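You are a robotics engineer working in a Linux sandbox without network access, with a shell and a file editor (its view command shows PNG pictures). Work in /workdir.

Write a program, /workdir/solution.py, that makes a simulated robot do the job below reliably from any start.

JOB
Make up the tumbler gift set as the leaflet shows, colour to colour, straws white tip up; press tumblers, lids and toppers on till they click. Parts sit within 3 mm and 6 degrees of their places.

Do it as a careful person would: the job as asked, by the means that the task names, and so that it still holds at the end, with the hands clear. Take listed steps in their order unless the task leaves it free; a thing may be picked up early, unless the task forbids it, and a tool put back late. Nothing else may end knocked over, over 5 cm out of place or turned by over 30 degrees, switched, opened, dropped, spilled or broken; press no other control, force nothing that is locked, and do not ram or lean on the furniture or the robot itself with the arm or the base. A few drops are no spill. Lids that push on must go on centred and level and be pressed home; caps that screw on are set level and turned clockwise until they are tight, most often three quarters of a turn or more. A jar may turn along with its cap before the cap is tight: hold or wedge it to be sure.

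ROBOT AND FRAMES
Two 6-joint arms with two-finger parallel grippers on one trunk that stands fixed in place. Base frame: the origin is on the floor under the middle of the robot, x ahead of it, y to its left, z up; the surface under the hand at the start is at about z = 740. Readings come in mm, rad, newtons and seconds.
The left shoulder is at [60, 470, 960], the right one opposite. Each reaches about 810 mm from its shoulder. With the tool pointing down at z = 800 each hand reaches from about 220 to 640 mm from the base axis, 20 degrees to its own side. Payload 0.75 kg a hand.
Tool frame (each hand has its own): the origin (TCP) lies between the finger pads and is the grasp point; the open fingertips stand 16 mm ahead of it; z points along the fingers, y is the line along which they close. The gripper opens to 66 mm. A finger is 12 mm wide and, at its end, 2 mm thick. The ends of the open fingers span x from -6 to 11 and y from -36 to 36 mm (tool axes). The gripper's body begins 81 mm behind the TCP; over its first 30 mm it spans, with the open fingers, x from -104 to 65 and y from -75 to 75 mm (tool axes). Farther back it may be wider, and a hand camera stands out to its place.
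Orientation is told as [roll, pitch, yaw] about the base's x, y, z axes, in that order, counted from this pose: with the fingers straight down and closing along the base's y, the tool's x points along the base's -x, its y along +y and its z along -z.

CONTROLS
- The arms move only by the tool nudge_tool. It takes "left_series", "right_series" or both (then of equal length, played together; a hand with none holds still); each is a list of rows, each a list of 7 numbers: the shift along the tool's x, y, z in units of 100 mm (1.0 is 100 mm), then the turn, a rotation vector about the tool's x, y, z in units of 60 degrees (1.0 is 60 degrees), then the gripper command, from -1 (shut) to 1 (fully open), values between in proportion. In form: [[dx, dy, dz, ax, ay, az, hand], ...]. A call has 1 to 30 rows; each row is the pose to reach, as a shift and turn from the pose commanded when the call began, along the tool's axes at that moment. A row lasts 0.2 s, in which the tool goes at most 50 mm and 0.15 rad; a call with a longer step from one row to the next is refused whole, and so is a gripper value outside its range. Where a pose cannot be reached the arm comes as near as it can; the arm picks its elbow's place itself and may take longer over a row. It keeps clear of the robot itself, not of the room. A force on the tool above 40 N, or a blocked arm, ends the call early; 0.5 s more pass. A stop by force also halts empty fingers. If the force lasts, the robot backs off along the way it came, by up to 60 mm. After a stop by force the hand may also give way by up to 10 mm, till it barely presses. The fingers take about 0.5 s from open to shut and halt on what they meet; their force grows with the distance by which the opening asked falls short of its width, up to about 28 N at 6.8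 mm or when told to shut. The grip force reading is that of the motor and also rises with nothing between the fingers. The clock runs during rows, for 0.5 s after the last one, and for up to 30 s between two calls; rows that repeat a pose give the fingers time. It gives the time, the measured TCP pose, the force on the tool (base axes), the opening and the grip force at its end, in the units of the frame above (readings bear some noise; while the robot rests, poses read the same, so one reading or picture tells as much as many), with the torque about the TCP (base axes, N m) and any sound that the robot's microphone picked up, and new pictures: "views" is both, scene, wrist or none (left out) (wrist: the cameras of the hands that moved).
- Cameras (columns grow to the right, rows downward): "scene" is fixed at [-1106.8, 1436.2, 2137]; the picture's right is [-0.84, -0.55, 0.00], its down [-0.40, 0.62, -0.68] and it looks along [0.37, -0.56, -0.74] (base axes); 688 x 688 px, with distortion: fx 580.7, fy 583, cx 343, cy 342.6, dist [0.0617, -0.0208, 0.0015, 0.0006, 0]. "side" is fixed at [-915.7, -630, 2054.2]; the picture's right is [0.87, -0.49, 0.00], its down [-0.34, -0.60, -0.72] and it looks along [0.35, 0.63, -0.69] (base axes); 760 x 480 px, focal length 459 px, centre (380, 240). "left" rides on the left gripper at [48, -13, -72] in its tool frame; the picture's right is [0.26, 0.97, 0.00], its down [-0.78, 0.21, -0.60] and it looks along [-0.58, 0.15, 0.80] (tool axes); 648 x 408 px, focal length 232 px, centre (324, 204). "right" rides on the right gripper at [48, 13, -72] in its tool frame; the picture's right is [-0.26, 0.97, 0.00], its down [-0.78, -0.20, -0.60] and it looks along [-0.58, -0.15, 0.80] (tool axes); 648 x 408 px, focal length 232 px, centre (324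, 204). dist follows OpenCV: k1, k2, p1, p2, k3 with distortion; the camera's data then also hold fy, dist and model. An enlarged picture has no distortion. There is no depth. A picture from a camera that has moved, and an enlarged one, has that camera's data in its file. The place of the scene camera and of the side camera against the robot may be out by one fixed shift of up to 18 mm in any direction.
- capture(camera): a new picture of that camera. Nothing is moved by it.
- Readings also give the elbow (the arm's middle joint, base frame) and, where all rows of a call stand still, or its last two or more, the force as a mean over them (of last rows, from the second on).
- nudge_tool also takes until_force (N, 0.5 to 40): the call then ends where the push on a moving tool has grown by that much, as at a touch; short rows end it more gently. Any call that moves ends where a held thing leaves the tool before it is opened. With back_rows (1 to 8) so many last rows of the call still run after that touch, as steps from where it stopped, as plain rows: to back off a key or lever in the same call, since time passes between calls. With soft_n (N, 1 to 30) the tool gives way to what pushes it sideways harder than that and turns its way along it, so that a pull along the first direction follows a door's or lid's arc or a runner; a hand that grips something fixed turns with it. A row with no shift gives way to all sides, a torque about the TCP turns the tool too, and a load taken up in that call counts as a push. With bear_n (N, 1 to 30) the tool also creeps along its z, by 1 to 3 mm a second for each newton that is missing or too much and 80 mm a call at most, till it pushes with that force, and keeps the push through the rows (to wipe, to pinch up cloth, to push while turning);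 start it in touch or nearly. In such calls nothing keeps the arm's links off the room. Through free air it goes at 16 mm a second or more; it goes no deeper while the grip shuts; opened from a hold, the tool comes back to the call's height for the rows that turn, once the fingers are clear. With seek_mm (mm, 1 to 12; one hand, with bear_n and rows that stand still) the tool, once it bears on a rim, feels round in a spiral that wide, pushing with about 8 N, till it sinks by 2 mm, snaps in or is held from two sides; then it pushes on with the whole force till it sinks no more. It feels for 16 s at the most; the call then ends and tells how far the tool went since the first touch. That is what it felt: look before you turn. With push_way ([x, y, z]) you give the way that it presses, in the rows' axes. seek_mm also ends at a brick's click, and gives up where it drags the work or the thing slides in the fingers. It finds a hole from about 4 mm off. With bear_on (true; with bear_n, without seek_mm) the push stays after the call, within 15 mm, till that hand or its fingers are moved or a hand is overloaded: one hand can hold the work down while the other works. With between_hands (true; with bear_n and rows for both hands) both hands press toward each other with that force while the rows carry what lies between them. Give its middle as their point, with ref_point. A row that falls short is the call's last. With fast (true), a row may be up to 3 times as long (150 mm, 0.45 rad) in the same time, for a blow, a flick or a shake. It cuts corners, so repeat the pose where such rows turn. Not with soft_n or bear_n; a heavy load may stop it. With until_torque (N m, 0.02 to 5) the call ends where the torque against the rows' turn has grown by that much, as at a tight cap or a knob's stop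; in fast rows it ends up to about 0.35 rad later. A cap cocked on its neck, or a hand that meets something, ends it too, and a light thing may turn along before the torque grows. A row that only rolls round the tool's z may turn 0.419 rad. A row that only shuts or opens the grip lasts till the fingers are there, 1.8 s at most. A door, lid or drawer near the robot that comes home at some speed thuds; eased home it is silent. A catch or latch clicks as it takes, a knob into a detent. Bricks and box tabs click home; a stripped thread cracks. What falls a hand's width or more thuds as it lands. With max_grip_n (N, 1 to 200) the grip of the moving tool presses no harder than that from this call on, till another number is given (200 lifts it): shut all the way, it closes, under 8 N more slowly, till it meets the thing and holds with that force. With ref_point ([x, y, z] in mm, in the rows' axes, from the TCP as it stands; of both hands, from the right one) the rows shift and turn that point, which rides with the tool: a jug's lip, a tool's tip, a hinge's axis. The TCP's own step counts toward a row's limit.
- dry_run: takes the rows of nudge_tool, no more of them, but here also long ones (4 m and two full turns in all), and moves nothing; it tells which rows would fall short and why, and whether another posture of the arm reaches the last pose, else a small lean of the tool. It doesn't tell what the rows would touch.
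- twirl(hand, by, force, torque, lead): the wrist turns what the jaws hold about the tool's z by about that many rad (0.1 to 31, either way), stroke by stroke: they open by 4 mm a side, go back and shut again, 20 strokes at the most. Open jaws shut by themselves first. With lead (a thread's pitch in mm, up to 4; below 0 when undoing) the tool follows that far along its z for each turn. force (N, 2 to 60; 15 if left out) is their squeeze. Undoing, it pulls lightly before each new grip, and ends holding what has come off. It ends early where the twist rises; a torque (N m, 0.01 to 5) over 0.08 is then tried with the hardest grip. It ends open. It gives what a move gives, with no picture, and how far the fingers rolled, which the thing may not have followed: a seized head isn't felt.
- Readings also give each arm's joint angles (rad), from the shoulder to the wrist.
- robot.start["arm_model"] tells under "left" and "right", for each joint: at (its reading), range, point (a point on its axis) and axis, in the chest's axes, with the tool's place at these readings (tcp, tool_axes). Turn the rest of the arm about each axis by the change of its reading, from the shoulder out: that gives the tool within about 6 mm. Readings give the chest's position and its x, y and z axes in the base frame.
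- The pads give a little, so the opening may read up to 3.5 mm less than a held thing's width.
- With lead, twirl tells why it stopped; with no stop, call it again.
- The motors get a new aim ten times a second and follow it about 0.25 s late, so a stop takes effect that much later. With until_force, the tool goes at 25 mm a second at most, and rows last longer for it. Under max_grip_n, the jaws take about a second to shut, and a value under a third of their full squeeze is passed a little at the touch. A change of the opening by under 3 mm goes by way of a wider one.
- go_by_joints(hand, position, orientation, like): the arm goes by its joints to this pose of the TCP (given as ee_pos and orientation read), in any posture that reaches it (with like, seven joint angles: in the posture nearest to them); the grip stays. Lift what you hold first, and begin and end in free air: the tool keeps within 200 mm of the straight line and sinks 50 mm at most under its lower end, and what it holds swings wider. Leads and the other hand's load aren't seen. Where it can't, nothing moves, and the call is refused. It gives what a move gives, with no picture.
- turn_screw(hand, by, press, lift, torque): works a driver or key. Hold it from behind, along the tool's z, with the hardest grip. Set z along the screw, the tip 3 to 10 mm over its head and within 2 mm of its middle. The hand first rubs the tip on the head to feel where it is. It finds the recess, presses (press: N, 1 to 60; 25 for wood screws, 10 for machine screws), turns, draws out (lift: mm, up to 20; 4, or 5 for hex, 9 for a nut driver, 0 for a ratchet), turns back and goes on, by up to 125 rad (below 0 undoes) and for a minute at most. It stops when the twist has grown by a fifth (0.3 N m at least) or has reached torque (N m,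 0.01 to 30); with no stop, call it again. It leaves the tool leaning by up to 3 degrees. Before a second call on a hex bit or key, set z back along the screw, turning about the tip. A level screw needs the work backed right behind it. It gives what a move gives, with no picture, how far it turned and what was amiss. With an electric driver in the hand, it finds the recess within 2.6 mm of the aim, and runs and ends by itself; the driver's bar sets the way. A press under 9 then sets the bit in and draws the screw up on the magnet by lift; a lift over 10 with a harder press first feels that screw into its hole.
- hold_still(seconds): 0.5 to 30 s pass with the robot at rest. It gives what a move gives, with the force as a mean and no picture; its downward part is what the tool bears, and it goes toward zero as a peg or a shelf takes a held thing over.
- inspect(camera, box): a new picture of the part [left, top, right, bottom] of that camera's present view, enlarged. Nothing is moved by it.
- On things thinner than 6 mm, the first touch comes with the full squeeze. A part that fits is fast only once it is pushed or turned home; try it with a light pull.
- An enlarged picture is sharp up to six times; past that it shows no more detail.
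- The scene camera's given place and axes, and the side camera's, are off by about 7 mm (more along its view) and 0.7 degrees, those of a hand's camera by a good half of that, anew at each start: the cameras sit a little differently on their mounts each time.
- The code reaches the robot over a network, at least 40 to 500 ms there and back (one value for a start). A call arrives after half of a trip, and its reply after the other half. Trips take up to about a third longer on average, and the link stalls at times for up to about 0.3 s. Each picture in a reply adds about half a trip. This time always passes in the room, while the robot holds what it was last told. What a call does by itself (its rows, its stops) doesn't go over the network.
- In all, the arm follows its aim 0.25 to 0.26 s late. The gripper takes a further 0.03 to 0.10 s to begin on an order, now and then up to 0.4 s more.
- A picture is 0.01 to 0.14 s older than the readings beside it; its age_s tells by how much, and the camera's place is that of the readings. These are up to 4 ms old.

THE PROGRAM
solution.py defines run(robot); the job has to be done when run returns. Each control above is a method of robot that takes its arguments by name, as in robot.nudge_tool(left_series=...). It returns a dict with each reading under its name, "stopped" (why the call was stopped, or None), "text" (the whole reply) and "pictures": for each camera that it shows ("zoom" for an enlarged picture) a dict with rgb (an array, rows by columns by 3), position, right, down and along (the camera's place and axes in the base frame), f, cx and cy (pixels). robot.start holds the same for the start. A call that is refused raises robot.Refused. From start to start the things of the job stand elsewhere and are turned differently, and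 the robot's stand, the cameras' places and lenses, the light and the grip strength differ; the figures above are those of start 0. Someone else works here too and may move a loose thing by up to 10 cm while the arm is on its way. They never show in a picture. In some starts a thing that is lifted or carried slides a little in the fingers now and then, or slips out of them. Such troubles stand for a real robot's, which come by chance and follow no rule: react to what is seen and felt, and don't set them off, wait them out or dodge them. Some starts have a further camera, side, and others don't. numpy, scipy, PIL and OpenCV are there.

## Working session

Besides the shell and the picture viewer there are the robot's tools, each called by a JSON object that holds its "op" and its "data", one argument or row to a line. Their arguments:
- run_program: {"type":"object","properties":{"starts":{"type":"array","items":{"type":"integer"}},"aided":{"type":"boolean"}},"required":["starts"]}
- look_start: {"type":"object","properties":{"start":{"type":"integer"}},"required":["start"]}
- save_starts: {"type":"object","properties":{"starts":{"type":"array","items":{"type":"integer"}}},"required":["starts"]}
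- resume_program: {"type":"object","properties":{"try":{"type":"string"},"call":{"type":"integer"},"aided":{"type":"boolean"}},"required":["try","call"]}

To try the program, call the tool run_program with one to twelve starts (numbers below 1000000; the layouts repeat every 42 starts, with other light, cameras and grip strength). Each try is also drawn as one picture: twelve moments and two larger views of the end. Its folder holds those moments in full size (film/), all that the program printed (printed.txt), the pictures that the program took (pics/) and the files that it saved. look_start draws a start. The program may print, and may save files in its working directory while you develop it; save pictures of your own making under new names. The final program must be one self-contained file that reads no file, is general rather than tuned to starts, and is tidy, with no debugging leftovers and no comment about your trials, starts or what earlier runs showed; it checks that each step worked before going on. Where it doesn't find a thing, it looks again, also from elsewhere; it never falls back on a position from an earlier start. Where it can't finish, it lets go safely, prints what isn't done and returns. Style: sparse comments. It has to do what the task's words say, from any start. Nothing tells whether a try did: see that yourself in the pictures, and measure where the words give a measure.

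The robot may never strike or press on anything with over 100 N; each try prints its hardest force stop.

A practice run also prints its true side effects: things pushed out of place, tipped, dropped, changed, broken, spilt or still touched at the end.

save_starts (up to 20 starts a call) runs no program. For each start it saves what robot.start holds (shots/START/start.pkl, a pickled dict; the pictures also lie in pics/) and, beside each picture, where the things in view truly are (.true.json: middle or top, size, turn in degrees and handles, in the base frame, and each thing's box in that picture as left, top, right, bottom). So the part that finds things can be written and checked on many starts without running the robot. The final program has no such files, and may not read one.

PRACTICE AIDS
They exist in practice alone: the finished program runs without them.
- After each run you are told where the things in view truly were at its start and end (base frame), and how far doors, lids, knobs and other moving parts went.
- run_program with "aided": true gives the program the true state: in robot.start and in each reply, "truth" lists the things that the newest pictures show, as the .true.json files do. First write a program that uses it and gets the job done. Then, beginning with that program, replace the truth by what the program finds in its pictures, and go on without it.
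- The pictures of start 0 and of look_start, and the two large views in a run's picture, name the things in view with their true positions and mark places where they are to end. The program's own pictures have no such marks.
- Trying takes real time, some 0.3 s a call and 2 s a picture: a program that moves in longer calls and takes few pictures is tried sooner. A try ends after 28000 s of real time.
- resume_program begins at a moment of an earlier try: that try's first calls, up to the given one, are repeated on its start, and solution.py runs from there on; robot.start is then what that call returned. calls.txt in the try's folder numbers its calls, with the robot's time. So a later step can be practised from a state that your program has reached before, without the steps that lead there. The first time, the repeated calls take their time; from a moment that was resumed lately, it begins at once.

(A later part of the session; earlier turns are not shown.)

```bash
python3 d4.py; python3 fake.py 23 2>&1 | grep -v servo | grep -v gap | cut -c1-170
```

```text
3.3662686347961426
== start 23
[1]    TEXT None ['']
[2]    TEXT None ['']
[2] purple boot: left cost 3.1 tilt 20 yaw -100 None None
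[2]   travel right lift 0 pull 0 spare 36 ends [60. 60.]
[3]    TEXT None ['']
[3]   travel left lift 90 pull 0 spare 7 ends [60.   31.43]
[4]    TEXT None ['']
[5]    TEXT None ['']
[6]    TEXT None ['']
[7]    TEXT None ['']
[8]    TEXT None ['']
[8]   travel left lift 120 pull 0 spare -1 ends [26.45 26.  ]
[9]    TEXT None ['']
[9]   observe cost 6.3 doubt 0.3 at 140
[9]   travel right lift 30 pull 0 spare 10 ends [60. 48.]
[10]    TEXT None ['']
[11]    TEXT None ['']
[12]    TEXT None ['']
[13]    TEXT None ['']
[14]    TEXT None ['']
[15]    TEXT None ['']
[16]    TEXT None ['']
[16] teal boot: left cost 1.5 tilt 10 yaw -20 None None
[16]   travel right lift 30 pull 0 spare 12 ends [51.51 60.  ]
[17]    TEXT None ['']
[17]   travel left lift 30 pull 0 spare 3 ends [25.33 27.13]
[18]    TEXT None ['']
[19]    TEXT None ['']
[20]    TEXT None ['']
[21]    TEXT None ['']
[22]    TEXT None ['']
[22]   travel left lift 30 pull 0 spare 3 ends [25.03 26.  ]
[23]    TEXT None ['']
[23]   observe cost 5.6 doubt 0.3 at 140
[23]   travel right lift 0 pull 0 spare 8 ends [60.   56.39]
[24]    TEXT None ['']
[25]    TEXT None ['']
[26]    TEXT None ['']
[27]    TEXT None ['']
[28]    TEXT None ['']
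[29]    TEXT None ['']
[30]    TEXT None ['']
[30] pink boot: left cost 4.6 tilt 20 yaw -40 None None
[30]   travel right lift 0 pull 0 spare 6 ends [60. 60.]
[31]    TEXT None ['']
[31]   travel left lift 360 pull 160 spare -3 ends [25.69 13.04]
[32]    TEXT None ['']
[33]    TEXT None ['']
[34]    TEXT None ['']
[35]    TEXT None ['']
[36]    TEXT None ['']
[36]   travel left lift 390 pull 160 spare -5 ends [13.08 23.51]
[37]    TEXT None ['']
[37]   observe cost 7.4 doubt 0.3 at 180
[37]   travel right lift 0 pull 0 spare 25 ends [60.   48.93]
[38]    TEXT None ['']
[39]    TEXT None ['']
[40]    TEXT None ['']
[41]    TEXT None ['']
[42]    TEXT None ['']
[43]    TEXT None ['']
[44]    TEXT None ['']
[44] purple tumbler: left cost 0.8 tilt 20 yaw -50 None None
[44]   travel right lift 0 pull 0 spare 27 ends [52.2 60. ]
[45]    TEXT None ['']
[45]   travel left lift 60 pull 0 spare 2 ends [25.02 33.34]
[46]    TEXT None ['']
[47]    TEXT None ['']
[48]    TEXT None ['']
[49]    TEXT None ['']
[50]    TEXT None ['']
[50]   travel left lift 30 pull 0 spare 2 ends [23.95 26.  ]
[51]    TEXT None ['']
[51]   observe cost 7.1 doubt 0.3 at 140
[51]   travel right lift 0 pull 0 spare 15 ends [60.   48.85]
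[52]    TEXT None ['']
[53]    TEXT None ['']
[54]    TEXT None ['']
[55]    TEXT None ['']
[56]    TEXT None ['']
[57]    TEXT None ['']
[58]    TEXT None ['']
[58] teal tumbler: left cost 0.0 tilt 10 yaw 0 None None
[58]   travel right lift 0 pull 0 spare 16 ends [47.77 60.  ]
[59]    TEXT None ['']
[59]   travel left lift 0 pull 0 spare 3 ends [25.9  33.17]
[60]    TEXT None ['']
[61]    TEXT None ['']
[62]    TEXT None ['']
[63]    TEXT None ['']
[64]    TEXT None ['']
[64]   travel left lift 30 pull 0 spare 3 ends [25.41 26.  ]
[65]    TEXT None ['']
[65]   observe cost 6.0 doubt 0.3 at 140
[65]   travel right lift 0 pull 0 spare 13 ends [60.   50.54]
[66]    TEXT None ['']
[67]    TEXT None ['']
[68]    TEXT None ['']
[69]    TEXT None ['']
[70]    TEXT None ['']
[71]    TEXT None ['']
[72]    TEXT None ['']
[72] pink tumbler: left cost 1.2 tilt 20 yaw 10 None None
[72]   travel right lift 0 pull 0 spare 12 ends [49.93 60.  ]
[73]    TEXT None ['']
[73]   travel left lift 60 pull 0 spare 4 ends [25.42 33.34]
[74]    TEXT None ['']
[75]    TEXT None ['']
[76]    TEXT None ['']
[77]    TEXT None ['']
[78]    TEXT None ['']
[78]   travel left lift 30 pull 80 spare 1 ends [22.9 26. ]
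[79]    TEXT None ['']
[79]   observe cost 6.9 doubt 0.3 at 150
[79]   travel right lift 30 pull 0 spare 6 ends [60.  54.4]
[80]    TEXT None ['']
[81]    TEXT None ['']
[82]    TEXT None ['']
[83]    TEXT None ['']
[84]    TEXT None ['']
[85]    TEXT None ['']
[86]    TEXT None ['']
[86] purple lid: right cost 3.5 tilt 40 yaw -10 None None
[86]   travel left lift 0 pull 0 spare 6 ends [24.16 60.  ]
[87]    TEXT None ['']
[87]   travel right lift 150 pull 0 spare 1 ends [59.01 19.61]
[88]    TEXT None ['']
[89]    TEXT None ['']
[90]    TEXT None ['']
[91]    TEXT None ['']
[92]    TEXT None ['']
[92]   travel right lift 180 pull 0 spare -1 ends [19.6 26. ]
[93]    TEXT None ['']
[93]   observe cost 5.4 doubt 0.3 at 230
[93]   travel left lift 0 pull 0 spare 33 ends [60.   56.64]
[94]    TEXT None ['']
[95]    TEXT None ['']
[96]    TEXT None ['']
[97]    TEXT None ['']
[98]    TEXT None ['']
[99]    TEXT None ['']
[100]    TEXT None ['']
[100] teal lid: left cost 0.1 tilt 10 yaw -60 None None
[100]   travel right lift 0 pull 0 spare 5 ends [24.7 60. ]
[101]    TEXT None ['']
[101]   travel left lift 60 pull 0 spare 1 ends [60.   33.17]
[102]    TEXT None ['']
[103]    TEXT None ['']
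[104]    TEXT None ['']
[105]    TEXT None ['']
[106]    TEXT None ['']
[106]   travel left lift 30 pull 80 spare 2 ends [20.84 26.  ]
[107]    TEXT None ['']
[107]   observe cost 5.6 doubt 0.3 at 140
[107]   travel right lift 0 pull 0 spare 36 ends [60. 60.]
[108]    TEXT None ['']
[109]    TEXT None ['']
[110]    TEXT None ['']
[111]    TEXT None ['']
[112]    TEXT None ['']
[113]    TEXT None ['']
[114]    TEXT None ['']
[114] pink lid: left cost 8.7 tilt 10 yaw -20 None None
[114]   travel right lift 0 pull 0 spare 36 ends [60. 60.]
[115]    TEXT None ['']
[115]   travel left lift 60 pull 0 spare -1 ends [24.67 -9.5 ]
[116]    TEXT None ['']
[117]    TEXT None ['']
[118]    TEXT None ['']
[119]    TEXT None ['']
[120]    TEXT None ['']
[120]   travel left lift 60 pull 0 spare 1 ends [-9.38 26.  ]
[121]    TEXT None ['']
[121]   observe cost 5.7 doubt 0.3 at 150
[121]   travel right lift 0 pull 0 spare 36 ends [60. 60.]
[122]    TEXT None ['']
[123]    TEXT None ['']
[124]    TEXT None ['']
[125]    TEXT None ['']
[126]    TEXT None ['']
[127]    TEXT None ['']
[128]    TEXT None ['']
[128] purple straw: left cost 2.5 tilt 50 yaw -60 None None
[128]   travel right lift 0 pull 0 spare 36 ends [60. 60.]
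[129]    TEXT None ['']
[129]   travel left lift 30 pull 0 spare 9 ends [25.07 33.77]
[130]    TEXT None ['']
[131]    TEXT None ['']
[132]    TEXT None ['']
[133]    TEXT None ['']
[134]    TEXT None ['']
[134]   travel left lift 0 pull 80 spare 3 ends [17.79 26.  ]
[135]    TEXT None ['']
[135]   observe cost 3.2 doubt 0.3 at 110
[135]   travel right lift 0 pull 0 spare 32 ends [60.   56.31]
[136]    TEXT None ['']
[137]    TEXT None ['']
[138]    TEXT None ['']
[139]    TEXT None ['']
[140]    TEXT None ['']
[141]    TEXT None ['']
[142]    TEXT None ['']
[142] teal straw: left cost inf tilt -70 yaw -180 None None
teal straw: the teal straw is out of reach
[142] MISHAP teal straw: the teal straw is out of reach
[143]    TEXT None ['']
[144]    TEXT None ['']
[145]    TEXT None ['']
[146]    TEXT None ['']
[146] teal straw: left cost inf tilt -70 yaw -180 None None
teal straw: the teal straw is out of reach
[146] MISHAP teal straw: the teal straw is out of reach
[147]    TEXT None ['']
[148]    TEXT None ['']
[149]    TEXT None ['']
[150]    TEXT None ['']
[150] teal straw: left cost inf tilt -70 yaw -180 None None
teal straw: the teal straw is out of reach
[150] MISHAP teal straw: the teal straw is out of reach
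[150] pink straw: left cost 9.1 tilt 70 yaw -40 None None
[150]   travel right lift 0 pull 0 spare 36 ends [60. 60.]
[151]    TEXT None ['']
[151]   travel left lift 0 pull 0 spare 10 ends [60.   33.94]
[152]    TEXT None ['']
[153]    TEXT None ['']
[154]    TEXT None ['']
[155]    TEXT None ['']
[156]    TEXT None ['']
[156]   travel left lift 240 pull 0 spare 3 ends [17.85 26.  ]
[157]    TEXT None ['']
[158]    TEXT None ['']
[158]   observe cost 7.0 doubt 0.3 at 70
[158]   travel right lift 0 pull 0 spare 29 ends [60. 60.]
[159]    TEXT None ['']
[160]    TEXT None ['']
[161]    TEXT None ['']
[162]    TEXT None ['']
[163]    TEXT None ['']
[164]    TEXT None ['']
[165]    TEXT None ['']
[165] purple topper: right cost 6.5 tilt 40 yaw -70 None None
[165]   travel left lift 0 pull 0 spare 4 ends [24.42 60.  ]
[166]    TEXT None ['']
[166]   travel right lift 0 pull 80 spare 10 ends [60.   33.64]
[167]    TEXT None ['']
[168]    TEXT None ['']
[169]    TEXT None ['']
[170]    TEXT None ['']
[171]    TEXT None ['']
[171]   travel right lift 30 pull 80 spare 3 ends [22.91 26.  ]
[172]    TEXT None ['']
[173]    TEXT None ['']
[173]   observe cost 5.3 doubt 0.3 at 230
[173]   travel left lift 0 pull 0 spare 36 ends [60. 60.]
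[174]    TEXT None ['']
[175]    TEXT None ['']
[176]    TEXT None ['']
[177]    TEXT None ['']
[178]    TEXT None ['']
[179]    TEXT None ['']
[180]    TEXT None ['']
[180] pink topper: right cost 2.2 tilt 0 yaw 40 [318.   0. 742.] None
[180]   travel left lift 0 pull 0 spare 36 ends [60. 60.]
[181]    TEXT None ['']
[181]   travel right lift 0 pull 80 spare 4 ends [24.55 33.  ]
[182]    TEXT None ['']
[183]    TEXT None ['']
[184]    TEXT None ['']
[185]    TEXT None ['']
[186]    TEXT None ['']
[186]   travel right lift 30 pull 0 spare 2 ends [22.95 25.  ]
[187]    TEXT None ['']
[188]    TEXT None ['']
[189]    TEXT None ['']
[190]    TEXT None ['']
[190] pink topper: left cost 0.0 tilt 10 yaw -60 None None
[190]   travel right lift 0 pull 0 spare 7 ends [25.81 60.  ]
[191]    TEXT None ['']
[191]   travel left lift 0 pull 0 spare 9 ends [60.   33.17]
[192]    TEXT None ['']
[193]    TEXT None ['']
[194]    TEXT None ['']
[195]    TEXT None ['']
[196]    TEXT None ['']
[196]   travel left lift 30 pull 80 spare 3 ends [24.9 26. ]
[197]    TEXT None ['']
[197]   observe cost 5.7 doubt 0.3 at 150
[197]   travel right lift 0 pull 0 spare 24 ends [60.   58.92]
[198]    TEXT None ['']
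[199]    TEXT None ['']
[200]    TEXT None ['']
[201]    TEXT None ['']
[202]    TEXT None ['']
[203]    TEXT None ['']
[204]    TEXT None ['']
[204]   travel left lift 0 pull 0 spare 6 ends [25.7 60. ]
[205]    TEXT None ['']
[205]   travel right lift 0 pull 0 spare 24 ends [58.91 60.  ]
[206]    TEXT None ['']
END 23 355 594 37 ['teal straw', 'teal topper']
```

```bash
cd /workdir; ls; ls dev dev/src; wc -l dev/src/*.py dev/*.py; cat dev/build.sh; cat dev/src/1_kin.py
```

```text
dev
lay.py
pics
runs
shots
solution.py
start0
dev:
004_start3.poses
004_start8.poses
ba0.py
base.py
build.sh
cal.py
d1.py
d2.py
d3.py
d4.py
dbg.py
e2.py
e3.py
e4.py
fake.py
fing0.py
fing1.py
fk2.py
lib.py
m1.py
m2.py
mont.py
old5.py
ov0.py
rep.py
s1.py
s2.py
s3.py
s4.py
src
sv.py
t1.py
t2.py
t3.py
t4.py
t5.py
t6.py
t7.py
v1.py
vis0.py

dev/src:
1_kin.py
2_vision.py
3_find.py
4_motion.py
5_pilot.py
6_scout.py
7_job.py
   186 dev/src/1_kin.py
   509 dev/src/2_vision.py
   151 dev/src/3_find.py
   165 dev/src/4_motion.py
   211 dev/src/5_pilot.py
   143 dev/src/6_scout.py
   448 dev/src/7_job.py
   103 dev/ba0.py
    81 dev/base.py
    33 dev/cal.py
    10 dev/d1.py
    13 dev/d2.py
    28 dev/d3.py
    11 dev/d4.py
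    44 dev/dbg.py
    27 dev/e2.py
    17 dev/e3.py
    21 dev/e4.py
    49 dev/fake.py
    47 dev/fing0.py
    41 dev/fing1.py
     6 dev/fk2.py
    27 dev/lib.py
     8 dev/m1.py
    20 dev/m2.py
    15 dev/mont.py
   375 dev/old5.py
    22 dev/ov0.py
    32 dev/rep.py
     9 dev/s1.py
     8 dev/s2.py
     9 dev/s3.py
    28 dev/s4.py
    31 dev/sv.py
    11 dev/t1.py
    20 dev/t2.py
    16 dev/t3.py
    30 dev/t4.py
     9 dev/t5.py
    32 dev/t6.py
    23 dev/t7.py
    32 dev/v1.py
    65 dev/vis0.py
  3166 total
#!/bin/bash
cd /workdir; cat dev/src/*.py dev/dbg.py $@ > solution.py; python3 -c "import ast;ast.parse(open('solution.py').read())"
"""Make up the tumbler gift set: boots, tumblers, lids, straws and toppers, colour to colour.

One Kalman filter holds the arms' calibration and the pose of every part. It is fed by fitting
the parts' outlines to the pictures of the hand cameras, and every grasp and fit is steered by it.
"""
import itertools
from collections import namedtuple

import cv2
import numpy as np
from scipy import ndimage
from scipy.spatial import cKDTree
from scipy.spatial.transform import Rotation

# ---------------------------------------------------------------- geometry (mm, rad, N)

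TABLE = 740.0
TRAY_FLOOR = 744.0
UP = np.array([0.0, 0.0, 1.0])
DOWN = np.diag([-1.0, 1.0, -1.0])
DEG = np.pi / 180


def norm(v):
    return np.linalg.norm(v, axis=-1)


def unit(v):
    return v / np.maximum(norm(v), 1e-9)[..., None]


def ramp(x, low, high):
    return np.clip((x - low) / (high - low), 0, 1)


def rotation(vector):
    return Rotation.from_rotvec(vector).as_matrix()


def rotvec(matrix):
    return Rotation.from_matrix(matrix).as_rotvec()


def spin(axis, angle):
    angle = np.asarray(angle, float)
    i, j = (axis + 1) % 3, (axis + 2) % 3
    m = np.zeros(angle.shape + (3, 3))
    m[..., axis, axis] = 1
    m[..., i, i] = m[..., j, j] = np.cos(angle)
    m[..., j, i] = np.sin(angle)
    m[..., i, j] = -np.sin(angle)
    return m


def swing(a, b):
    """The least rotation that takes direction a to direction b."""
    axis = np.cross(a, b)
    return rotation(unit(axis) * np.arctan2(norm(axis), a @ b))


def bearing(v):
    return np.arctan2(v[..., 1], v[..., 0])


def wrapped(angle, period=2 * np.pi):
    return (angle + period / 2) % period - period / 2


def attitude(yaw, tilt):
    """Tool axes with level jaws; a positive tilt leans the hand towards its camera."""
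    return spin(2, yaw) @ spin(1, -np.asarray(tilt)) @ DOWN


def carried(twists, arm):
    """Twists (6 by n) told about a point that lies `arm` farther on."""
    moved = twists.copy()
    moved[:3] += np.cross(twists[3:].T, arm).T
    return moved


# ---------------------------------------------------------------- the arms

UPPER_ARM, FOREARM, HAND = np.hypot(300, 59.55), 300.0, 199.8
CRANK = np.arctan2(59.55, 300)
LOWEST = np.array([-3.0, -1.75, 0.1, -2.95, 0.24, -2.95])
HIGHEST = np.array([3.0, 1.2, 3.05, 2.95, 2.12, 2.95])
GRIP = np.array([3.5, 0.0, 12.0])

Chain = namedtuple('Chain', 'p R elbow wrist axes')


def shoulder(side):
    return np.array([60.0, -470.0 * side, 960.0])


def forward(side, q):
    waist = spin(2, side * q[..., 0])
    elbow = shoulder(side) + (waist @ spin(1, q[..., 1] + CRANK))[..., 2] * UPPER_ARM
    forearm = waist @ spin(1, q[..., 1] + q[..., 2])
    wrist = elbow + forearm[..., 2] * FOREARM
    rolled = forearm @ spin(2, side * q[..., 3])
    R = rolled @ spin(1, q[..., 4]) @ spin(2, side * q[..., 5])
    axes = np.stack([side * waist[..., 2], waist[..., 1], waist[..., 1],
                     side * forearm[..., 2], rolled[..., 1], side * R[..., 2]], -2)
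    return Chain(wrist + R[..., 2] * HAND, R, elbow, wrist, axes)


def inverse(side, p, R):
    """Joint angles with the wrist bent downward; NaN beyond reach."""
    d = p - R[..., 2] * HAND - shoulder(side)
    span = norm(d)
    span = np.where((span > 60) & (span < UPPER_ARM + FOREARM - 0.2), span, np.nan)
    heading = bearing(d)
    slope = np.arctan2(norm(d[..., :2]), d[..., 2])
    upper = slope - np.arccos((UPPER_ARM ** 2 + span ** 2 - FOREARM ** 2) / (2 * UPPER_ARM * span))
    fore = slope + np.arccos((FOREARM ** 2 + span ** 2 - UPPER_ARM ** 2) / (2 * FOREARM * span))
    m = np.swapaxes(spin(2, heading) @ spin(1, fore), -1, -2) @ R
    return np.stack([side * heading, upper - CRANK, fore - upper + CRANK,
                     side * np.arctan2(m[..., 1, 2], m[..., 0, 2]),
                     np.arccos(np.clip(m[..., 2, 2], -1, 1)),
                     side * np.arctan2(m[..., 2, 1], -m[..., 2, 0])], -1)


def within_limits(q):
    return ((q >= LOWEST) & (q <= HIGHEST)).all(-1)


def levers(side, chain, point):
    """How a point of the hand moves with each joint (... by 6 by 3)."""
    base = np.broadcast_to(shoulder(side), chain.p.shape)
    pivots = np.stack([base, base, chain.elbow] + [chain.wrist] * 3, -2)
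    return np.cross(chain.axes, point[..., None, :] - pivots)


def gravity(side, q, payload=0.0):
    """Torque of the arm's weight about each joint, in N m."""
    chain = forward(side, q)
    hand = chain.wrist + chain.R @ np.array([-15.0, 0.0, 90.0])
    masses = ((0.8, (shoulder(side) + 2 * chain.elbow) / 3, 2),
              (0.74, 0.4 * chain.elbow + 0.6 * chain.wrist, 3), (0.7, hand, 6), (payload, chain.p, 6))
    return sum(-0.00981 * kg * levers(side, chain, centre)[..., 2] * (np.arange(6) < joints)
               for kg, centre, joints in masses)


def camera_mount(side):
    along = unit(np.array([-0.5768, -0.1528 * side, 0.8025]))
    right = np.array([-0.256 * side, 0.9667, 0.0])
    right = unit(right - along * (right @ along))
    return np.array([48.0, 12.7 * side, -72.0]), np.stack([right, np.cross(along, right), along], 1)


# Cross-sections of a finger (x from, x to, y from, y to, z) and the hand's blocks, in tool axes.
FINGER = np.array([[-2, 8, 0, 2.5, 16], [-12.5, 15, 2.5, 15, -14], [-23, 32, 5, 24, -42],
                   [-27, 29, 4, 25, -55], [-23, 18, 3, 26, -81]])
FINGER_EDGES = (((-1.81, 0, 16), (-12.31, 2.88, -14), (-1, -1, 0)),
                ((-1.81, 0, 16), (7.9, 0, 15.9), (0, -1, 1)),
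                ((7.87, 2.36, 16), (12.06, 10.61, -4), (1, 1, 1)))


def hand_blocks(side):
    return (((-30, 25), (-75, 75), (-105, -81)), ((-30, 25), (-30, 30), (-210, -105)),
            ((-106, -60), (-24, 24), (-135, -92)), ((-60, -30), (-15, 15), (-135, -105)),
            ((25, 66), (13 * side - 12, 13 * side + 12), (-98, -68)))


def finger_hulls(gap):
    rings = [[[(x, k * (gap / 2 + y), s[4]) for x in s[:2] for y in s[2:4]] for s in FINGER] for k in (1, -1)]
    return [np.array(a + b) for finger in rings for a, b in zip(finger, finger[1:])]


def finger_points(gap):
    heights = np.r_[np.arange(16, -15, -5), np.arange(-24, -82, -9)]
    sections = np.stack([np.interp(-heights, -FINGER[:, 4], column) for column in FINGER.T], 1)
    return np.array([(x, k * (gap / 2 + y), s[4]) for s in sections for k in (1, -1)
                     for x, y in ((s[0], s[2]), (s[1], s[2]), (s[0], s[3]), (s[1], s[3]),
                                  (s[:2].mean(), s[3]))])


def block_points(side):
    points = []
    for block in hand_blocks(side):
        ticks = [np.linspace(a, b, int((b - a) / 20) + 2) for a, b in block]
        points += [p for p in itertools.product(*ticks) if any(c in ends for c, ends in zip(p, block))]
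    return np.array(points)
```

```bash
cd /workdir; cat dev/src/2_vision.py
```

```text
# ---------------------------------------------------------------- the parts

COLOURS = ('pink', 'teal', 'purple')
HUES = {'pink': (326, 21), 'teal': (177, 19), 'purple': (259, 22), 'wood': (26, 13), 'yellow': (49, 12)}
RING_PITCH = 86.0

# A part is a stack of tubes about its axis, told from the middle of its underside.
Piece = namedtuple('Piece', 'paint bore radius foot top bevel_foot bevel_top x', defaults=(0.0, 0.0, 0.0))


def pieces_of(kind, colour):
    if kind == 'stand':
        return [Piece(c, 31.2, 35.3, 22, 30, x=RING_PITCH * (i - 1)) for i, c in enumerate(colour)]
    return {
        'boot': [Piece(colour, 0, 30, 0, 26, 1.5, 0.9)],
        'tumbler': [Piece('swirl', 0, 26.75, 0, 126.7, 1.5), Piece('plain', 24.6, 26.6, 126.7, 130),
                    Piece('mouth', 0, 23.6, 128.9, 129)],
        'lid': [Piece(colour, 0, 27, 8.4, 18), Piece('hidden', 0, 23.3, 0, 8.4)],
        'socket': [Piece('hidden', 5, 8, 0, 30)],
        'straw': [Piece(colour, 0, 4, 0, 145), Piece('plain', 0, 4, 145, 165)],
        'topper': [Piece(colour, 0, 8.2, 0, 12.6, 0.3), Piece(colour, 0, 11.4, 12.6, 22, 0.9, 3.4),
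                   Piece('yellow', 0, 3.7, 22, 24.3, 0, 1.0)],
    }[kind]


class Thing:
    def __init__(self, kind, colour, index):
        self.kind, self.colour = kind, colour
        self.slot = slice(index, index + 6)
        self.pieces = pieces_of(kind, colour)
        self.height = max(piece.top for piece in self.pieces)
        self.radius = max(piece.radius for piece in self.pieces)
        self.p = self.R = None
        self.holder, self.grasped = None, 0.0
        self.seated = False

    def __str__(self):
        return self.kind if self.kind == 'stand' else f'{self.colour} {self.kind}'


def piece_outline(piece, eye, spacing):
    """Points and outward normals of a piece's silhouette, seen from `eye` in the part's frame."""
    r, a, b = piece.radius, piece.bevel_foot, piece.bevel_top
    bore = piece.bore * (piece.paint in COLOURS)
    corners = [(bore, piece.foot), (r - a, piece.foot), (r, piece.foot + a), (r, piece.top - b), (r - b, piece.top)]
    corners += [(bore + 1.5, piece.top), (bore, piece.top - 1.5)] if bore else [(0, piece.top)]
    corners = np.array(list(dict.fromkeys(corners)), float)
    faces = unit((np.roll(corners, -1, 0) - corners)[:, ::-1] * [1, -1])
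    centre = np.array([piece.x, 0, 0])
    eye = eye - centre
    angles = np.linspace(0, 2 * np.pi, int(np.clip(2 * np.pi * r / spacing, 16, 72)), endpoint=False)
    radial = np.stack([np.cos(angles), np.sin(angles), 0 * angles], 1)
    points, normals = [], []
    for i, (reach, z) in enumerate(corners):
        if reach > 0:
            ring = reach * radial + z * UP
            before, after = (f[0] * radial + f[1] * UP for f in (faces[i - 1], faces[i]))
            s, t = ((eye - ring) * before).sum(1), ((eye - ring) * after).sum(1)
            points.append(ring[s * t < 0])
            normals.append((before * abs(t)[:, None] + after * abs(s)[:, None])[s * t < 0])
    length = piece.top - b - piece.foot - a
    if norm(eye[:2]) > r + 1 and length > 2:
        count = int(np.clip(length / spacing, 1, 30))
        heights = piece.foot + a + (np.arange(count) + 0.5) * length / count
        for way in (1, -1):
            angle = np.arctan2(eye[1], eye[0]) + way * np.arccos(r / norm(eye[:2]))
            out = np.array([np.cos(angle), np.sin(angle), 0])
            points.append(r * out + np.outer(heights, UP))
            normals.append(np.tile(out, (count, 1)))
    return np.concatenate(points) + centre, unit(np.concatenate(normals))


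def first_hits(eye, rays, tubes, skip=None):
    """Index of the tube that each ray meets first, or -1."""
    centre = np.array([p + R[:, 0] * piece.x for _, piece, p, R in tubes])
    axis = np.array([R[:, 2] for *_, R in tubes])
    bore, radius, foot, top = np.array([piece[1:5] for _, piece, *_ in tubes], float).T
    offset = eye - centre
    height, climb = (offset * axis).sum(1), rays @ axis.T + 1e-12
    a, b = 1 - climb ** 2 + 1e-12, rays @ offset.T - height * climb
    c = (offset ** 2).sum(1) - height ** 2
    ends = (foot - height) / climb, (top - height) / climb
    with np.errstate(invalid='ignore'):
        outer, inner = (np.sqrt(b * b - a * (c - r ** 2)) for r in (radius, bore))
        enter = np.maximum(np.minimum(*ends), (-b - outer) / a)
        leave = np.minimum(np.maximum(*ends), (-b + outer) / a)
        enter = np.where(abs(enter * a + b) < inner, (-b + inner) / a, enter)
        enter = np.where((enter < leave) & (enter > 0) & (np.arange(len(tubes)) != skip), enter, np.inf)
    return np.where(np.isfinite(enter.min(1)), enter.argmin(1), -1)


# ---------------------------------------------------------------- pictures


def tint(image, colour):
    a = image[..., 0] - (image[..., 1] + image[..., 2]) / 2
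    b = (image[..., 1] - image[..., 2]) * 0.866
    chroma = np.hypot(a, b)
    hue, width = HUES[colour]
    off = abs((np.arctan2(b, a) / DEG - hue + 180) % 360 - 180)
    return ramp(off, 1.3 * width, 0.7 * width) * ramp(chroma / (image.max(-1) + 1), 0.15, 0.3) * ramp(chroma, 6, 14)


def white_balance(rgb):
    image = rgb.astype(np.float32)
    high, low = image.max(2), image.min(2)
    grey = image[(high > 90) & (high < 245) & (high - low < 0.25 * high)]
    if len(grey) < 500:
        return np.ones(3, np.float32)
    return 1 / np.median(grey / grey.mean(1, keepdims=True), 0)


def sample(image, uv):
    uv = uv.astype(np.float32)
    return cv2.remap(image, uv[..., 0], uv[..., 1], cv2.INTER_LINEAR, borderMode=cv2.BORDER_REPLICATE)


class View:
    """A hand camera's picture. The filter keeps its place p and axes R up to date."""

    def __init__(self, arm, picture):
        self.arm, self.q = arm, arm.q.copy()
        self.image = picture['rgb'].astype(np.float32) * arm.balance
        self.f = picture['f']
        self.centre = np.array([picture['cx'], picture['cy']]) - 0.5
        self.p = self.R = self.free = None
        self.tints = {}

    def tint(self, colour):
        if colour not in self.tints:
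            self.tints[colour] = tint(cv2.GaussianBlur(self.image, (0, 0), 0.7), colour).astype(np.float32)
        return self.tints[colour]

    def field(self, paint, colour, scale):
        """A picture that is high where the paint shows."""
        if paint == 'mouth':
            return -5 * np.log(self.image.mean(2) + 15)
        if paint == 'swirl':
            size = 2 * int(5 * scale) + 3
            return cv2.morphologyEx(self.tint(colour), cv2.MORPH_CLOSE, np.ones((size, size), np.uint8))
        return self.tint(paint)

    def depth(self, points):
        return (points - self.p) @ self.R[:, 2]

    def project(self, points):
        d = (points - self.p) @ self.R
        return self.centre + self.f * d[..., :2] / np.maximum(d[..., 2:], 1)

    def mask(self, hulls):
        """Mark as hidden what is dark and lies where the hands should be."""
        hands = np.zeros(self.image.shape[:2], np.uint8)
        for hull in hulls:
            if self.depth(hull).max() > 10:
                corners = np.clip(self.project(hull), -20000, 20000).astype(np.int32)
                cv2.fillConvexPoly(hands, cv2.convexHull(corners), 1)
        smooth = cv2.blur(self.image, (3, 3))
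        hidden = cv2.dilate(hands, np.ones((5, 5))) & (smooth.max(2) < 85) & (np.ptp(smooth, axis=2) < 40)
        hidden[[0, -1]] = hidden[:, [0, -1]] = 1
        self.free = 1 - cv2.dilate(hidden, np.ones((9, 9))).astype(np.float32)

    def read(self, picture, points):
        """The picture's values at points in space; zero outside it."""
        uv = np.rint(np.clip(self.project(points), 0, np.array(picture.shape[1::-1]) - 1)).astype(int)
        return picture[uv[..., 1], uv[..., 0]] * self.free[uv[..., 1], uv[..., 0]] * (self.depth(points) > 20)

    def sees(self, points):
        return self.read(self.free, points) > 0

    def edges(self, uv, normal, paint, colour, window, scale):
        """Offsets along the normals to the best edge of that paint, and where one was found."""
        margin = int(max(7, 6.5 * scale))
        steps = np.arange(-round(2 * window) - margin, round(2 * window) + margin + 1) / 2
        lines = uv[:, None] + steps[:, None] * normal[:, None]
        tangent = (normal[:, ::-1] * [1, -1])[:, None]
        strip = sum(sample(self.image, lines + k * tangent) for k in (-1, 0, 1)) / 3
        change = 2 * np.gradient(strip, axis=1)
        rise = change.mean(2)
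        whole = np.sqrt(((change - rise[..., None]) ** 2).sum(2) + 0.3 * rise ** 2)
        own = tint(strip, paint if paint in HUES else colour or 'wood')

        def at(values, *shifts):
            return np.max([values[:, margin + k:len(steps) - margin + k] for k in shifts], 0)

        def calm(way):
            return 1 / (1 + (at(whole, *way * np.arange(5, margin)) / 3.5) ** 2)

        strength = np.maximum(at(rise, 0), 0) / 2 if paint == 'finger' else at(whole, 0)
        if paint in HUES:
            score = at(own, -3, -5) * at(1 - own, 5, 6)
        elif paint == 'finger':
            score = ramp(at(strip.max(2), -4), 80, 50)
        elif paint == 'mouth':
            score = 2 * calm(-1) * ramp(at(strip.max(2), -5), 160, 100)
        elif paint == 'swirl':
            score = 1.5 * calm(1) * (1 - at(own, 5))
        else:
            score = np.maximum(1.5 * calm(1), at(own, 5)) * (1 - at(own, -5))
        steps = steps[margin:-margin]
        score = score * strength * np.exp(-0.5 * (steps / window) ** 2)
        score[:, 1:-1] *= (strength[:, 1:-1] >= strength[:, 2:]) & (strength[:, 1:-1] >= strength[:, :-2])
        best, rows = score[:, 1:-1].argmax(1) + 1, np.arange(len(uv))
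        a, b, c = (strength[rows, best + k] for k in (-1, 0, 1))
        return steps[best] + 0.25 * np.clip((a - c) / (a - 2 * b + c - 1e-6), -1, 1), score[rows, best] > 2.5

    def best_shift(self, uv, normal, field, spread, width):
        """The shift in the picture that puts `field` inside an outline and not outside it."""
        reach = min(3 * np.sqrt(np.linalg.eigvalsh(spread)[-1]) + 1, 60)
        ticks = np.linspace(-reach, reach, 2 * int(min(reach, 20)) + 1)
        shifts = np.stack(np.meshgrid(ticks, ticks), -1).reshape(-1, 2)
        width = max(width, 0.6 * (ticks[1] - ticks[0]))
        field = cv2.GaussianBlur(field, (0, 0), 0.6 * width)
        points = uv + shifts[:, None]
        score = np.clip(sample(field, points - width * normal) - sample(field, points + width * normal), -1, 1).mean(1)
        unlikely = (shifts @ np.linalg.inv(spread + np.eye(2)) * shifts).sum(1)
        return shifts[(score - 0.008 * unlikely).argmax()]


# ---------------------------------------------------------------- the filter

ARM_SPREAD = np.r_[np.array([0.8, 0.8, 0.8, 2.5, 2.5, 3.0]) * DEG, np.array([0.1, 0.15, 0.4, 0.4]) * DEG,
                   4, 4, 4, [0.25 * DEG] * 3, [0.9] * 3, [0.18 * DEG] * 3]
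OFFSET, FLEX, MOUNT, DRIFT = slice(0, 6), slice(6, 10), slice(10, 16), slice(16, 22)

Outline = namedtuple('Outline', 'paint points normals')
Fit = namedtuple('Fit', 'seen share surprise')


def matches(fit):
    return fit.seen >= 8 and fit.share > 0.45 and fit.surprise < 40


class World:
    """Each arm's joint offsets, flex, camera mount and drift, and the pose of every thing."""

    def __init__(self, arms):
        self.arms = arms
        self.things = []
        self.x = np.zeros(2 * len(ARM_SPREAD))
        self.P = np.diag(np.tile(ARM_SPREAD, 2) ** 2)
        self.drifted_at = {arm: arm.q for arm in arms}

    def add(self, kind, colour):
        thing = Thing(kind, colour, len(self.x))
        self.x, self.P = np.pad(self.x, (0, 6)), np.pad(self.P, (0, 6))
        self.things.append(thing)
        return thing

    def known(self):
        return [thing for thing in self.things if thing.p is not None]

    def part(self, arm, which):
        start = self.arms.index(arm) * len(ARM_SPREAD)
        return slice(start + which.start, start + which.stop)

    def bend(self, arm, q):
        load = gravity(arm.side, q)
        return self.x[self.part(arm, OFFSET)] + load * np.pad(self.x[self.part(arm, FLEX)], 1)

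    def chain(self, arm, q):
        """Where the arm truly is when its joints read q."""
        chain = forward(arm.side, q + self.bend(arm, q))
        drift = self.x[self.part(arm, DRIFT)]
        return chain._replace(p=chain.p + drift[:3], R=rotation(drift[3:]) @ chain.R)

    def tool(self, arm):
        return self.chain(arm, arm.q)[:2]

    def joints(self, arm, p, R):
        """The readings at which the tool truly has this pose."""
        drift = self.x[self.part(arm, DRIFT)]
        true = inverse(arm.side, p - drift[:3], rotation(-drift[3:]) @ R)
        return true - self.bend(arm, true - self.bend(arm, true))

    def camera(self, arm, q):
        p, R = self.chain(arm, q)[:2]
        place, axes = camera_mount(arm.side)
        mount = self.x[self.part(arm, MOUNT)]
        return p + R @ (place + mount[:3]), R @ rotation(mount[3:]) @ axes

    def local(self, thing):
        change = self.x[thing.slot]
        return thing.p + change[:3], rotation(change[3:]) @ thing.R

    def pose(self, thing):
        p, R = self.local(thing)
        if thing.holder:
            at, axes = self.tool(thing.holder)
            return at + axes @ p, axes @ R
        return p, R

    def point(self, thing, height):
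        p, R = self.pose(thing)
        return p + R[:, 2] * height

    def solid(self, thing, margin=0.0):
        """Points whose convex hull holds the thing."""
        p, R = self.pose(thing)
        if thing.kind == 'stand':
            return p + np.array(list(itertools.product((-130, 130), (-61, 61), (0, 30)))) @ R.T
        ring = spin(2, np.arange(12) * np.pi / 6)[..., 0] * (thing.radius + margin)
        return p + np.vstack([ring, ring + thing.height * UP]) @ R.T

    def put(self, thing, p, R, spread, holder=None, pivot=0.0):
        """Start a thing's estimate afresh, in the base frame or in the holder's tool frame."""
        thing.p, thing.R, thing.holder = np.array(p, float), R, holder
        self.x[thing.slot] = self.P[thing.slot] = self.P[:, thing.slot] = 0
        self.loosen(thing, spread, pivot)

    def tie(self, thing, base, p, spread, pivot=0.0):
        """Stand a thing upright at p, with an estimate that follows that of its base."""
        self.put(thing, p, np.eye(3), spread, pivot=pivot)
        follow = carried(np.eye(6), p - self.pose(base)[0])
        self.P[thing.slot] += follow @ self.P[base.slot]
        self.P[:, thing.slot] += self.P[:, base.slot] @ follow.T

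    def forget(self, thing):
        thing.p, thing.holder, thing.seated = None, None, False

    def loosen(self, thing, spread, pivot=0.0):
        twists = carried(np.diag(np.array(spread, float) * [1, 1, 1, DEG, DEG, DEG]), -pivot * thing.R[:, 2])
        self.P[thing.slot, thing.slot] += twists @ twists.T

    def drift(self, arm, q, at_least=0.0):
        """The part of the arm's error that no model holds is renewed as the arm moves."""
        before, now = forward(arm.side, self.drifted_at[arm]), forward(arm.side, q)
        way = norm(now.p - before.p) + 200 * norm(rotvec(now.R @ before.R.T))
        keep = np.exp(-max(way + 4, at_least) / 250)
        part = self.part(arm, DRIFT)
        self.x[part] *= keep
        self.P[part] *= keep
        self.P[:, part] *= keep
        self.P[part, part] += np.diag(ARM_SPREAD[DRIFT] ** 2) * (1 - keep ** 2)
        self.drifted_at[arm] = q

    def hand_twists(self, arm, q, point):
        chain = self.chain(arm, q)
        joints = np.vstack([levers(arm.side, chain, point).T, chain.axes.T])
        twists = np.zeros((6, len(self.x)))
        twists[:, self.part(arm, OFFSET)] = joints
        twists[:, self.part(arm, FLEX)] = (joints * gravity(arm.side, q))[:, 1:5]
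        twists[:, self.part(arm, DRIFT)] = carried(np.eye(6), point - chain.p)
        return twists, np.kron(np.eye(2), chain.R)

    def thing_twists(self, thing, point):
        twists, turned = np.zeros((6, len(self.x))), np.eye(6)
        if thing.holder:
            twists, turned = self.hand_twists(thing.holder, thing.holder.q, point)
        twists[:, thing.slot] = carried(turned, point - self.pose(thing)[0])
        return twists

    def twists(self, view, thing, point):
        """How a thing (None: the camera's own fingers) moves against the camera with the state."""
        twists, turned = self.hand_twists(view.arm, view.q, point)
        twists = self.thing_twists(thing, point) - twists if thing else 0 * twists
        twists[:, self.part(view.arm, MOUNT)] = -carried(turned, point - view.p)
        return twists

    def doubt(self, thing, base, point):
        """Size and heading of the greatest level uncertainty between two things at a point."""
        twists = (self.thing_twists(thing, point) - self.thing_twists(base, point))[:2]
        sizes, ways = np.linalg.eigh(twists @ self.P @ twists.T)
        return np.sqrt(sizes[1]), np.arctan2(ways[1, 1], ways[0, 1])

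    def aim(self, view):
        view.p, view.R = self.camera(view.arm, view.q)

    def view(self, arm, picture):
        view = View(arm, picture)
        self.aim(view)
        hulls = []
        for other in self.arms:
            chain = self.chain(other, other.q)
            parts = finger_hulls(other.gap)
            if other is not arm:
                parts += [np.array(list(itertools.product(*block))) for block in hand_blocks(other.side)]
                parts = [part + 4 * np.sign(part - part.mean(0)) for part in parts]
            hulls += [chain.p + part @ chain.R.T for part in parts]
        view.mask(hulls)
        return view

    def outlines(self, view, thing):
        """The stretches of a thing's silhouette that nothing hides and that stand out."""
        tubes = [(other, piece, *pose) for other in self.known() for pose in [self.pose(other)]
                 for piece in other.pieces]
        shades = np.array([other.colour if piece.paint == 'swirl' else piece.paint
                           for other, piece, *_ in tubes] + [''])
        found = []
        for i, (other, piece, p, R) in enumerate(tubes):
            if other is not thing or piece.paint == 'hidden':
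                continue
            pixel = max(view.depth(p + R @ [piece.x, 0, (piece.foot + piece.top) / 2]), 40) / view.f
            if piece.paint == 'plain' and pixel > 0.8 or piece.radius < 3 * pixel:
                continue
            points, normals = piece_outline(piece, (view.p - p) @ R, 5 * pixel)
            points, normals = p + points @ R.T, normals @ R.T
            inner = first_hits(view.p, unit(points - normals - view.p), tubes)
            outer = first_hits(view.p, unit(points + max(1.5, 3 * pixel) * normals - view.p), tubes,
                               None if piece.bore else i)
            keep = view.sees(points) & (inner == i) & (shades[outer] != shades[i])
            if piece.paint == 'swirl':
                keep &= (shades[outer] != 'plain') & (shades[outer] != 'mouth')
            if keep.any():
                found.append(Outline(piece.paint, points[keep], normals[keep]))
        return found

    def finger_outlines(self, view):
        p, R = self.chain(view.arm, view.q)[:2]
        found = []
        for (a, b, out), way in itertools.product(FINGER_EDGES, (1, -1)):
            a, b = (p + R @ ((np.array(end) + [0, view.arm.gap / 2, 0]) * [1, way, 1]) for end in (a, b))
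            normal = unit(np.cross(a - view.p, b - view.p))
            normal *= np.sign(normal @ R @ (np.array(out) * [1, way, 1]))
            found.append(Outline('finger', a + np.outer(np.linspace(0.12, 0.88, 8), b - a), np.tile(normal, (8, 1))))
        return found

    def fit(self, view, thing, keep=True):
        """Fit a thing's outline to a picture; a fit that matches updates the filter."""
        before = self.x.copy()
        result, update = Fit(0, 0.0, 0.0), None
        for window in (None, 4, 2.5, 2):
            self.aim(view)
            outlines = self.outlines(view, thing) if thing else self.finger_outlines(view)
            seen = sum(len(o.points) for o in outlines)
            if seen < 6:
                result = Fit(seen, 0.0, 0.0)
                break
            origin = self.pose(thing)[0] if thing else view.p
            twists = self.twists(view, thing, origin)
            spread = twists @ self.P @ twists.T
            rows = self.edge_rows(view, thing, outlines, origin, spread, window)
            if rows is None:
                continue
            information, pull, share = solve_edges(rows, spread, twists @ (self.x - before))
            gain = np.linalg.inv(np.eye(6) + information @ spread)
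            self.x = before + self.P @ twists.T @ gain @ pull
            result = Fit(seen, share, gain @ pull @ spread @ gain @ pull)
            update = self.P @ twists.T, gain @ information
        if keep and matches(result):
            self.P = self.P - update[0] @ update[1] @ update[0].T
            self.P = (self.P + self.P.T) / 2
        else:
            self.x = before
        self.aim(view)
        return result

    def edge_rows(self, view, thing, outlines, origin, spread, window):
        """For each outline: offsets in pixels, their gradients, validity and pixels per mm."""
        rows = []
        if not window and any(o.paint == 'mouth' and len(o.points) > 25 for o in outlines):
            outlines = [o for o in outlines if o.paint == 'mouth']
        for paint, points, normals in outlines:
            uv, normal = view.project(points), unit((normals @ view.R)[:, :2])
            d = (points - view.p) @ view.R
            scale = view.f / np.median(d[:, 2])
            slope = np.c_[normal, -(normal * d[:, :2]).sum(1) / d[:, 2]] * view.f / d[:, 2:] @ view.R.T
            gradient = np.c_[slope, np.cross(points - origin, slope)]
            if window:
                offsets, found = view.edges(uv, normal, paint, thing and thing.colour,
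                                            window * max(1, scale / 2.5), scale)
            elif paint in COLOURS + ('swirl', 'mouth') and len(uv) >= 6:
                across = scale * view.R[:, :2].T @ carried(np.eye(6), points.mean(0) - origin)[:3]
                shift = view.best_shift(uv, normal, view.field(paint, thing.colour, scale),
                                        across @ spread @ across.T, 1.2 if thing.kind == 'stand' else 2.0)
                offsets, found, scale = normal @ shift, np.ones(len(uv), bool), 2 * scale + 6
            else:
                continue
            rows.append((offsets, gradient, found, scale))
        return rows or None

    def find_mount(self, view):
        """Place the camera on its hand by the edges of the open fingers."""
        ticks = np.arange(-14, 14.1, 1.5)
        shifts = np.array(list(itertools.product(ticks, repeat=3)))
        R = self.chain(view.arm, view.q).R
        dark = cv2.GaussianBlur(ramp(view.image.max(2), 95, 55).astype(np.float32), (0, 0), 1.5)
        score = -0.013 * (shifts ** 2).sum(1)
        for _, points, normals in self.finger_outlines(view):
            uv, normal = view.project(points - (shifts @ R.T)[:, None]), unit((normals @ view.R)[:, :2])
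            score += (sample(dark, uv - 3 * normal) - sample(dark, uv + 3 * normal)).sum(1)
        self.x[self.part(view.arm, MOUNT)][:3] += shifts[score.argmax()]
        return matches(self.fit(view, None))


def solve_edges(rows, spread, moved):
    """Robustly boil edge offsets down to information on the relative pose.

    Each outline may be a little off as a whole and a little fat or thin.
    """
    offsets, gradient, found = (np.concatenate([row[k] for row in rows]) for k in range(3))
    group = np.concatenate([np.full(len(row[0]), i) for i, row in enumerate(rows)])
    scales = np.array([row[3] for row in rows])
    slack = np.c_[0.12 * gradient[:, :3], (0.25 + 0.08 * scales)[group]]
    slack = (slack[:, None] * np.eye(len(rows))[group][..., None]).reshape(len(group), -1)
    design, wanted = np.c_[gradient, slack], offsets + gradient @ moved
    tolerance = np.maximum(0.9, 0.3 * scales)[group]
    base = found / (0.55 * tolerance) ** 2 / np.maximum(1, np.bincount(group) / 14)[group]
    misfit = offsets / 2
    for _ in range(4):
        weight = base / (1 + (misfit / tolerance) ** 2) ** 2
        square, pull = design.T @ (design * weight[:, None]), design.T @ (weight * wanted)
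        loose = np.linalg.inv(square[6:, 6:] + np.eye(slack.shape[1]))
        information = square[:6, :6] - square[:6, 6:] @ loose @ square[6:, :6]
        firm = pull[:6] - square[:6, 6:] @ loose @ pull[6:]
        step = spread @ np.linalg.solve(np.eye(6) + information @ spread, firm)
        misfit = wanted - design @ np.r_[step, loose @ (pull[6:] - square[6:, :6] @ step)]
    return information, firm, (found & (abs(misfit) < tolerance)).mean()
```

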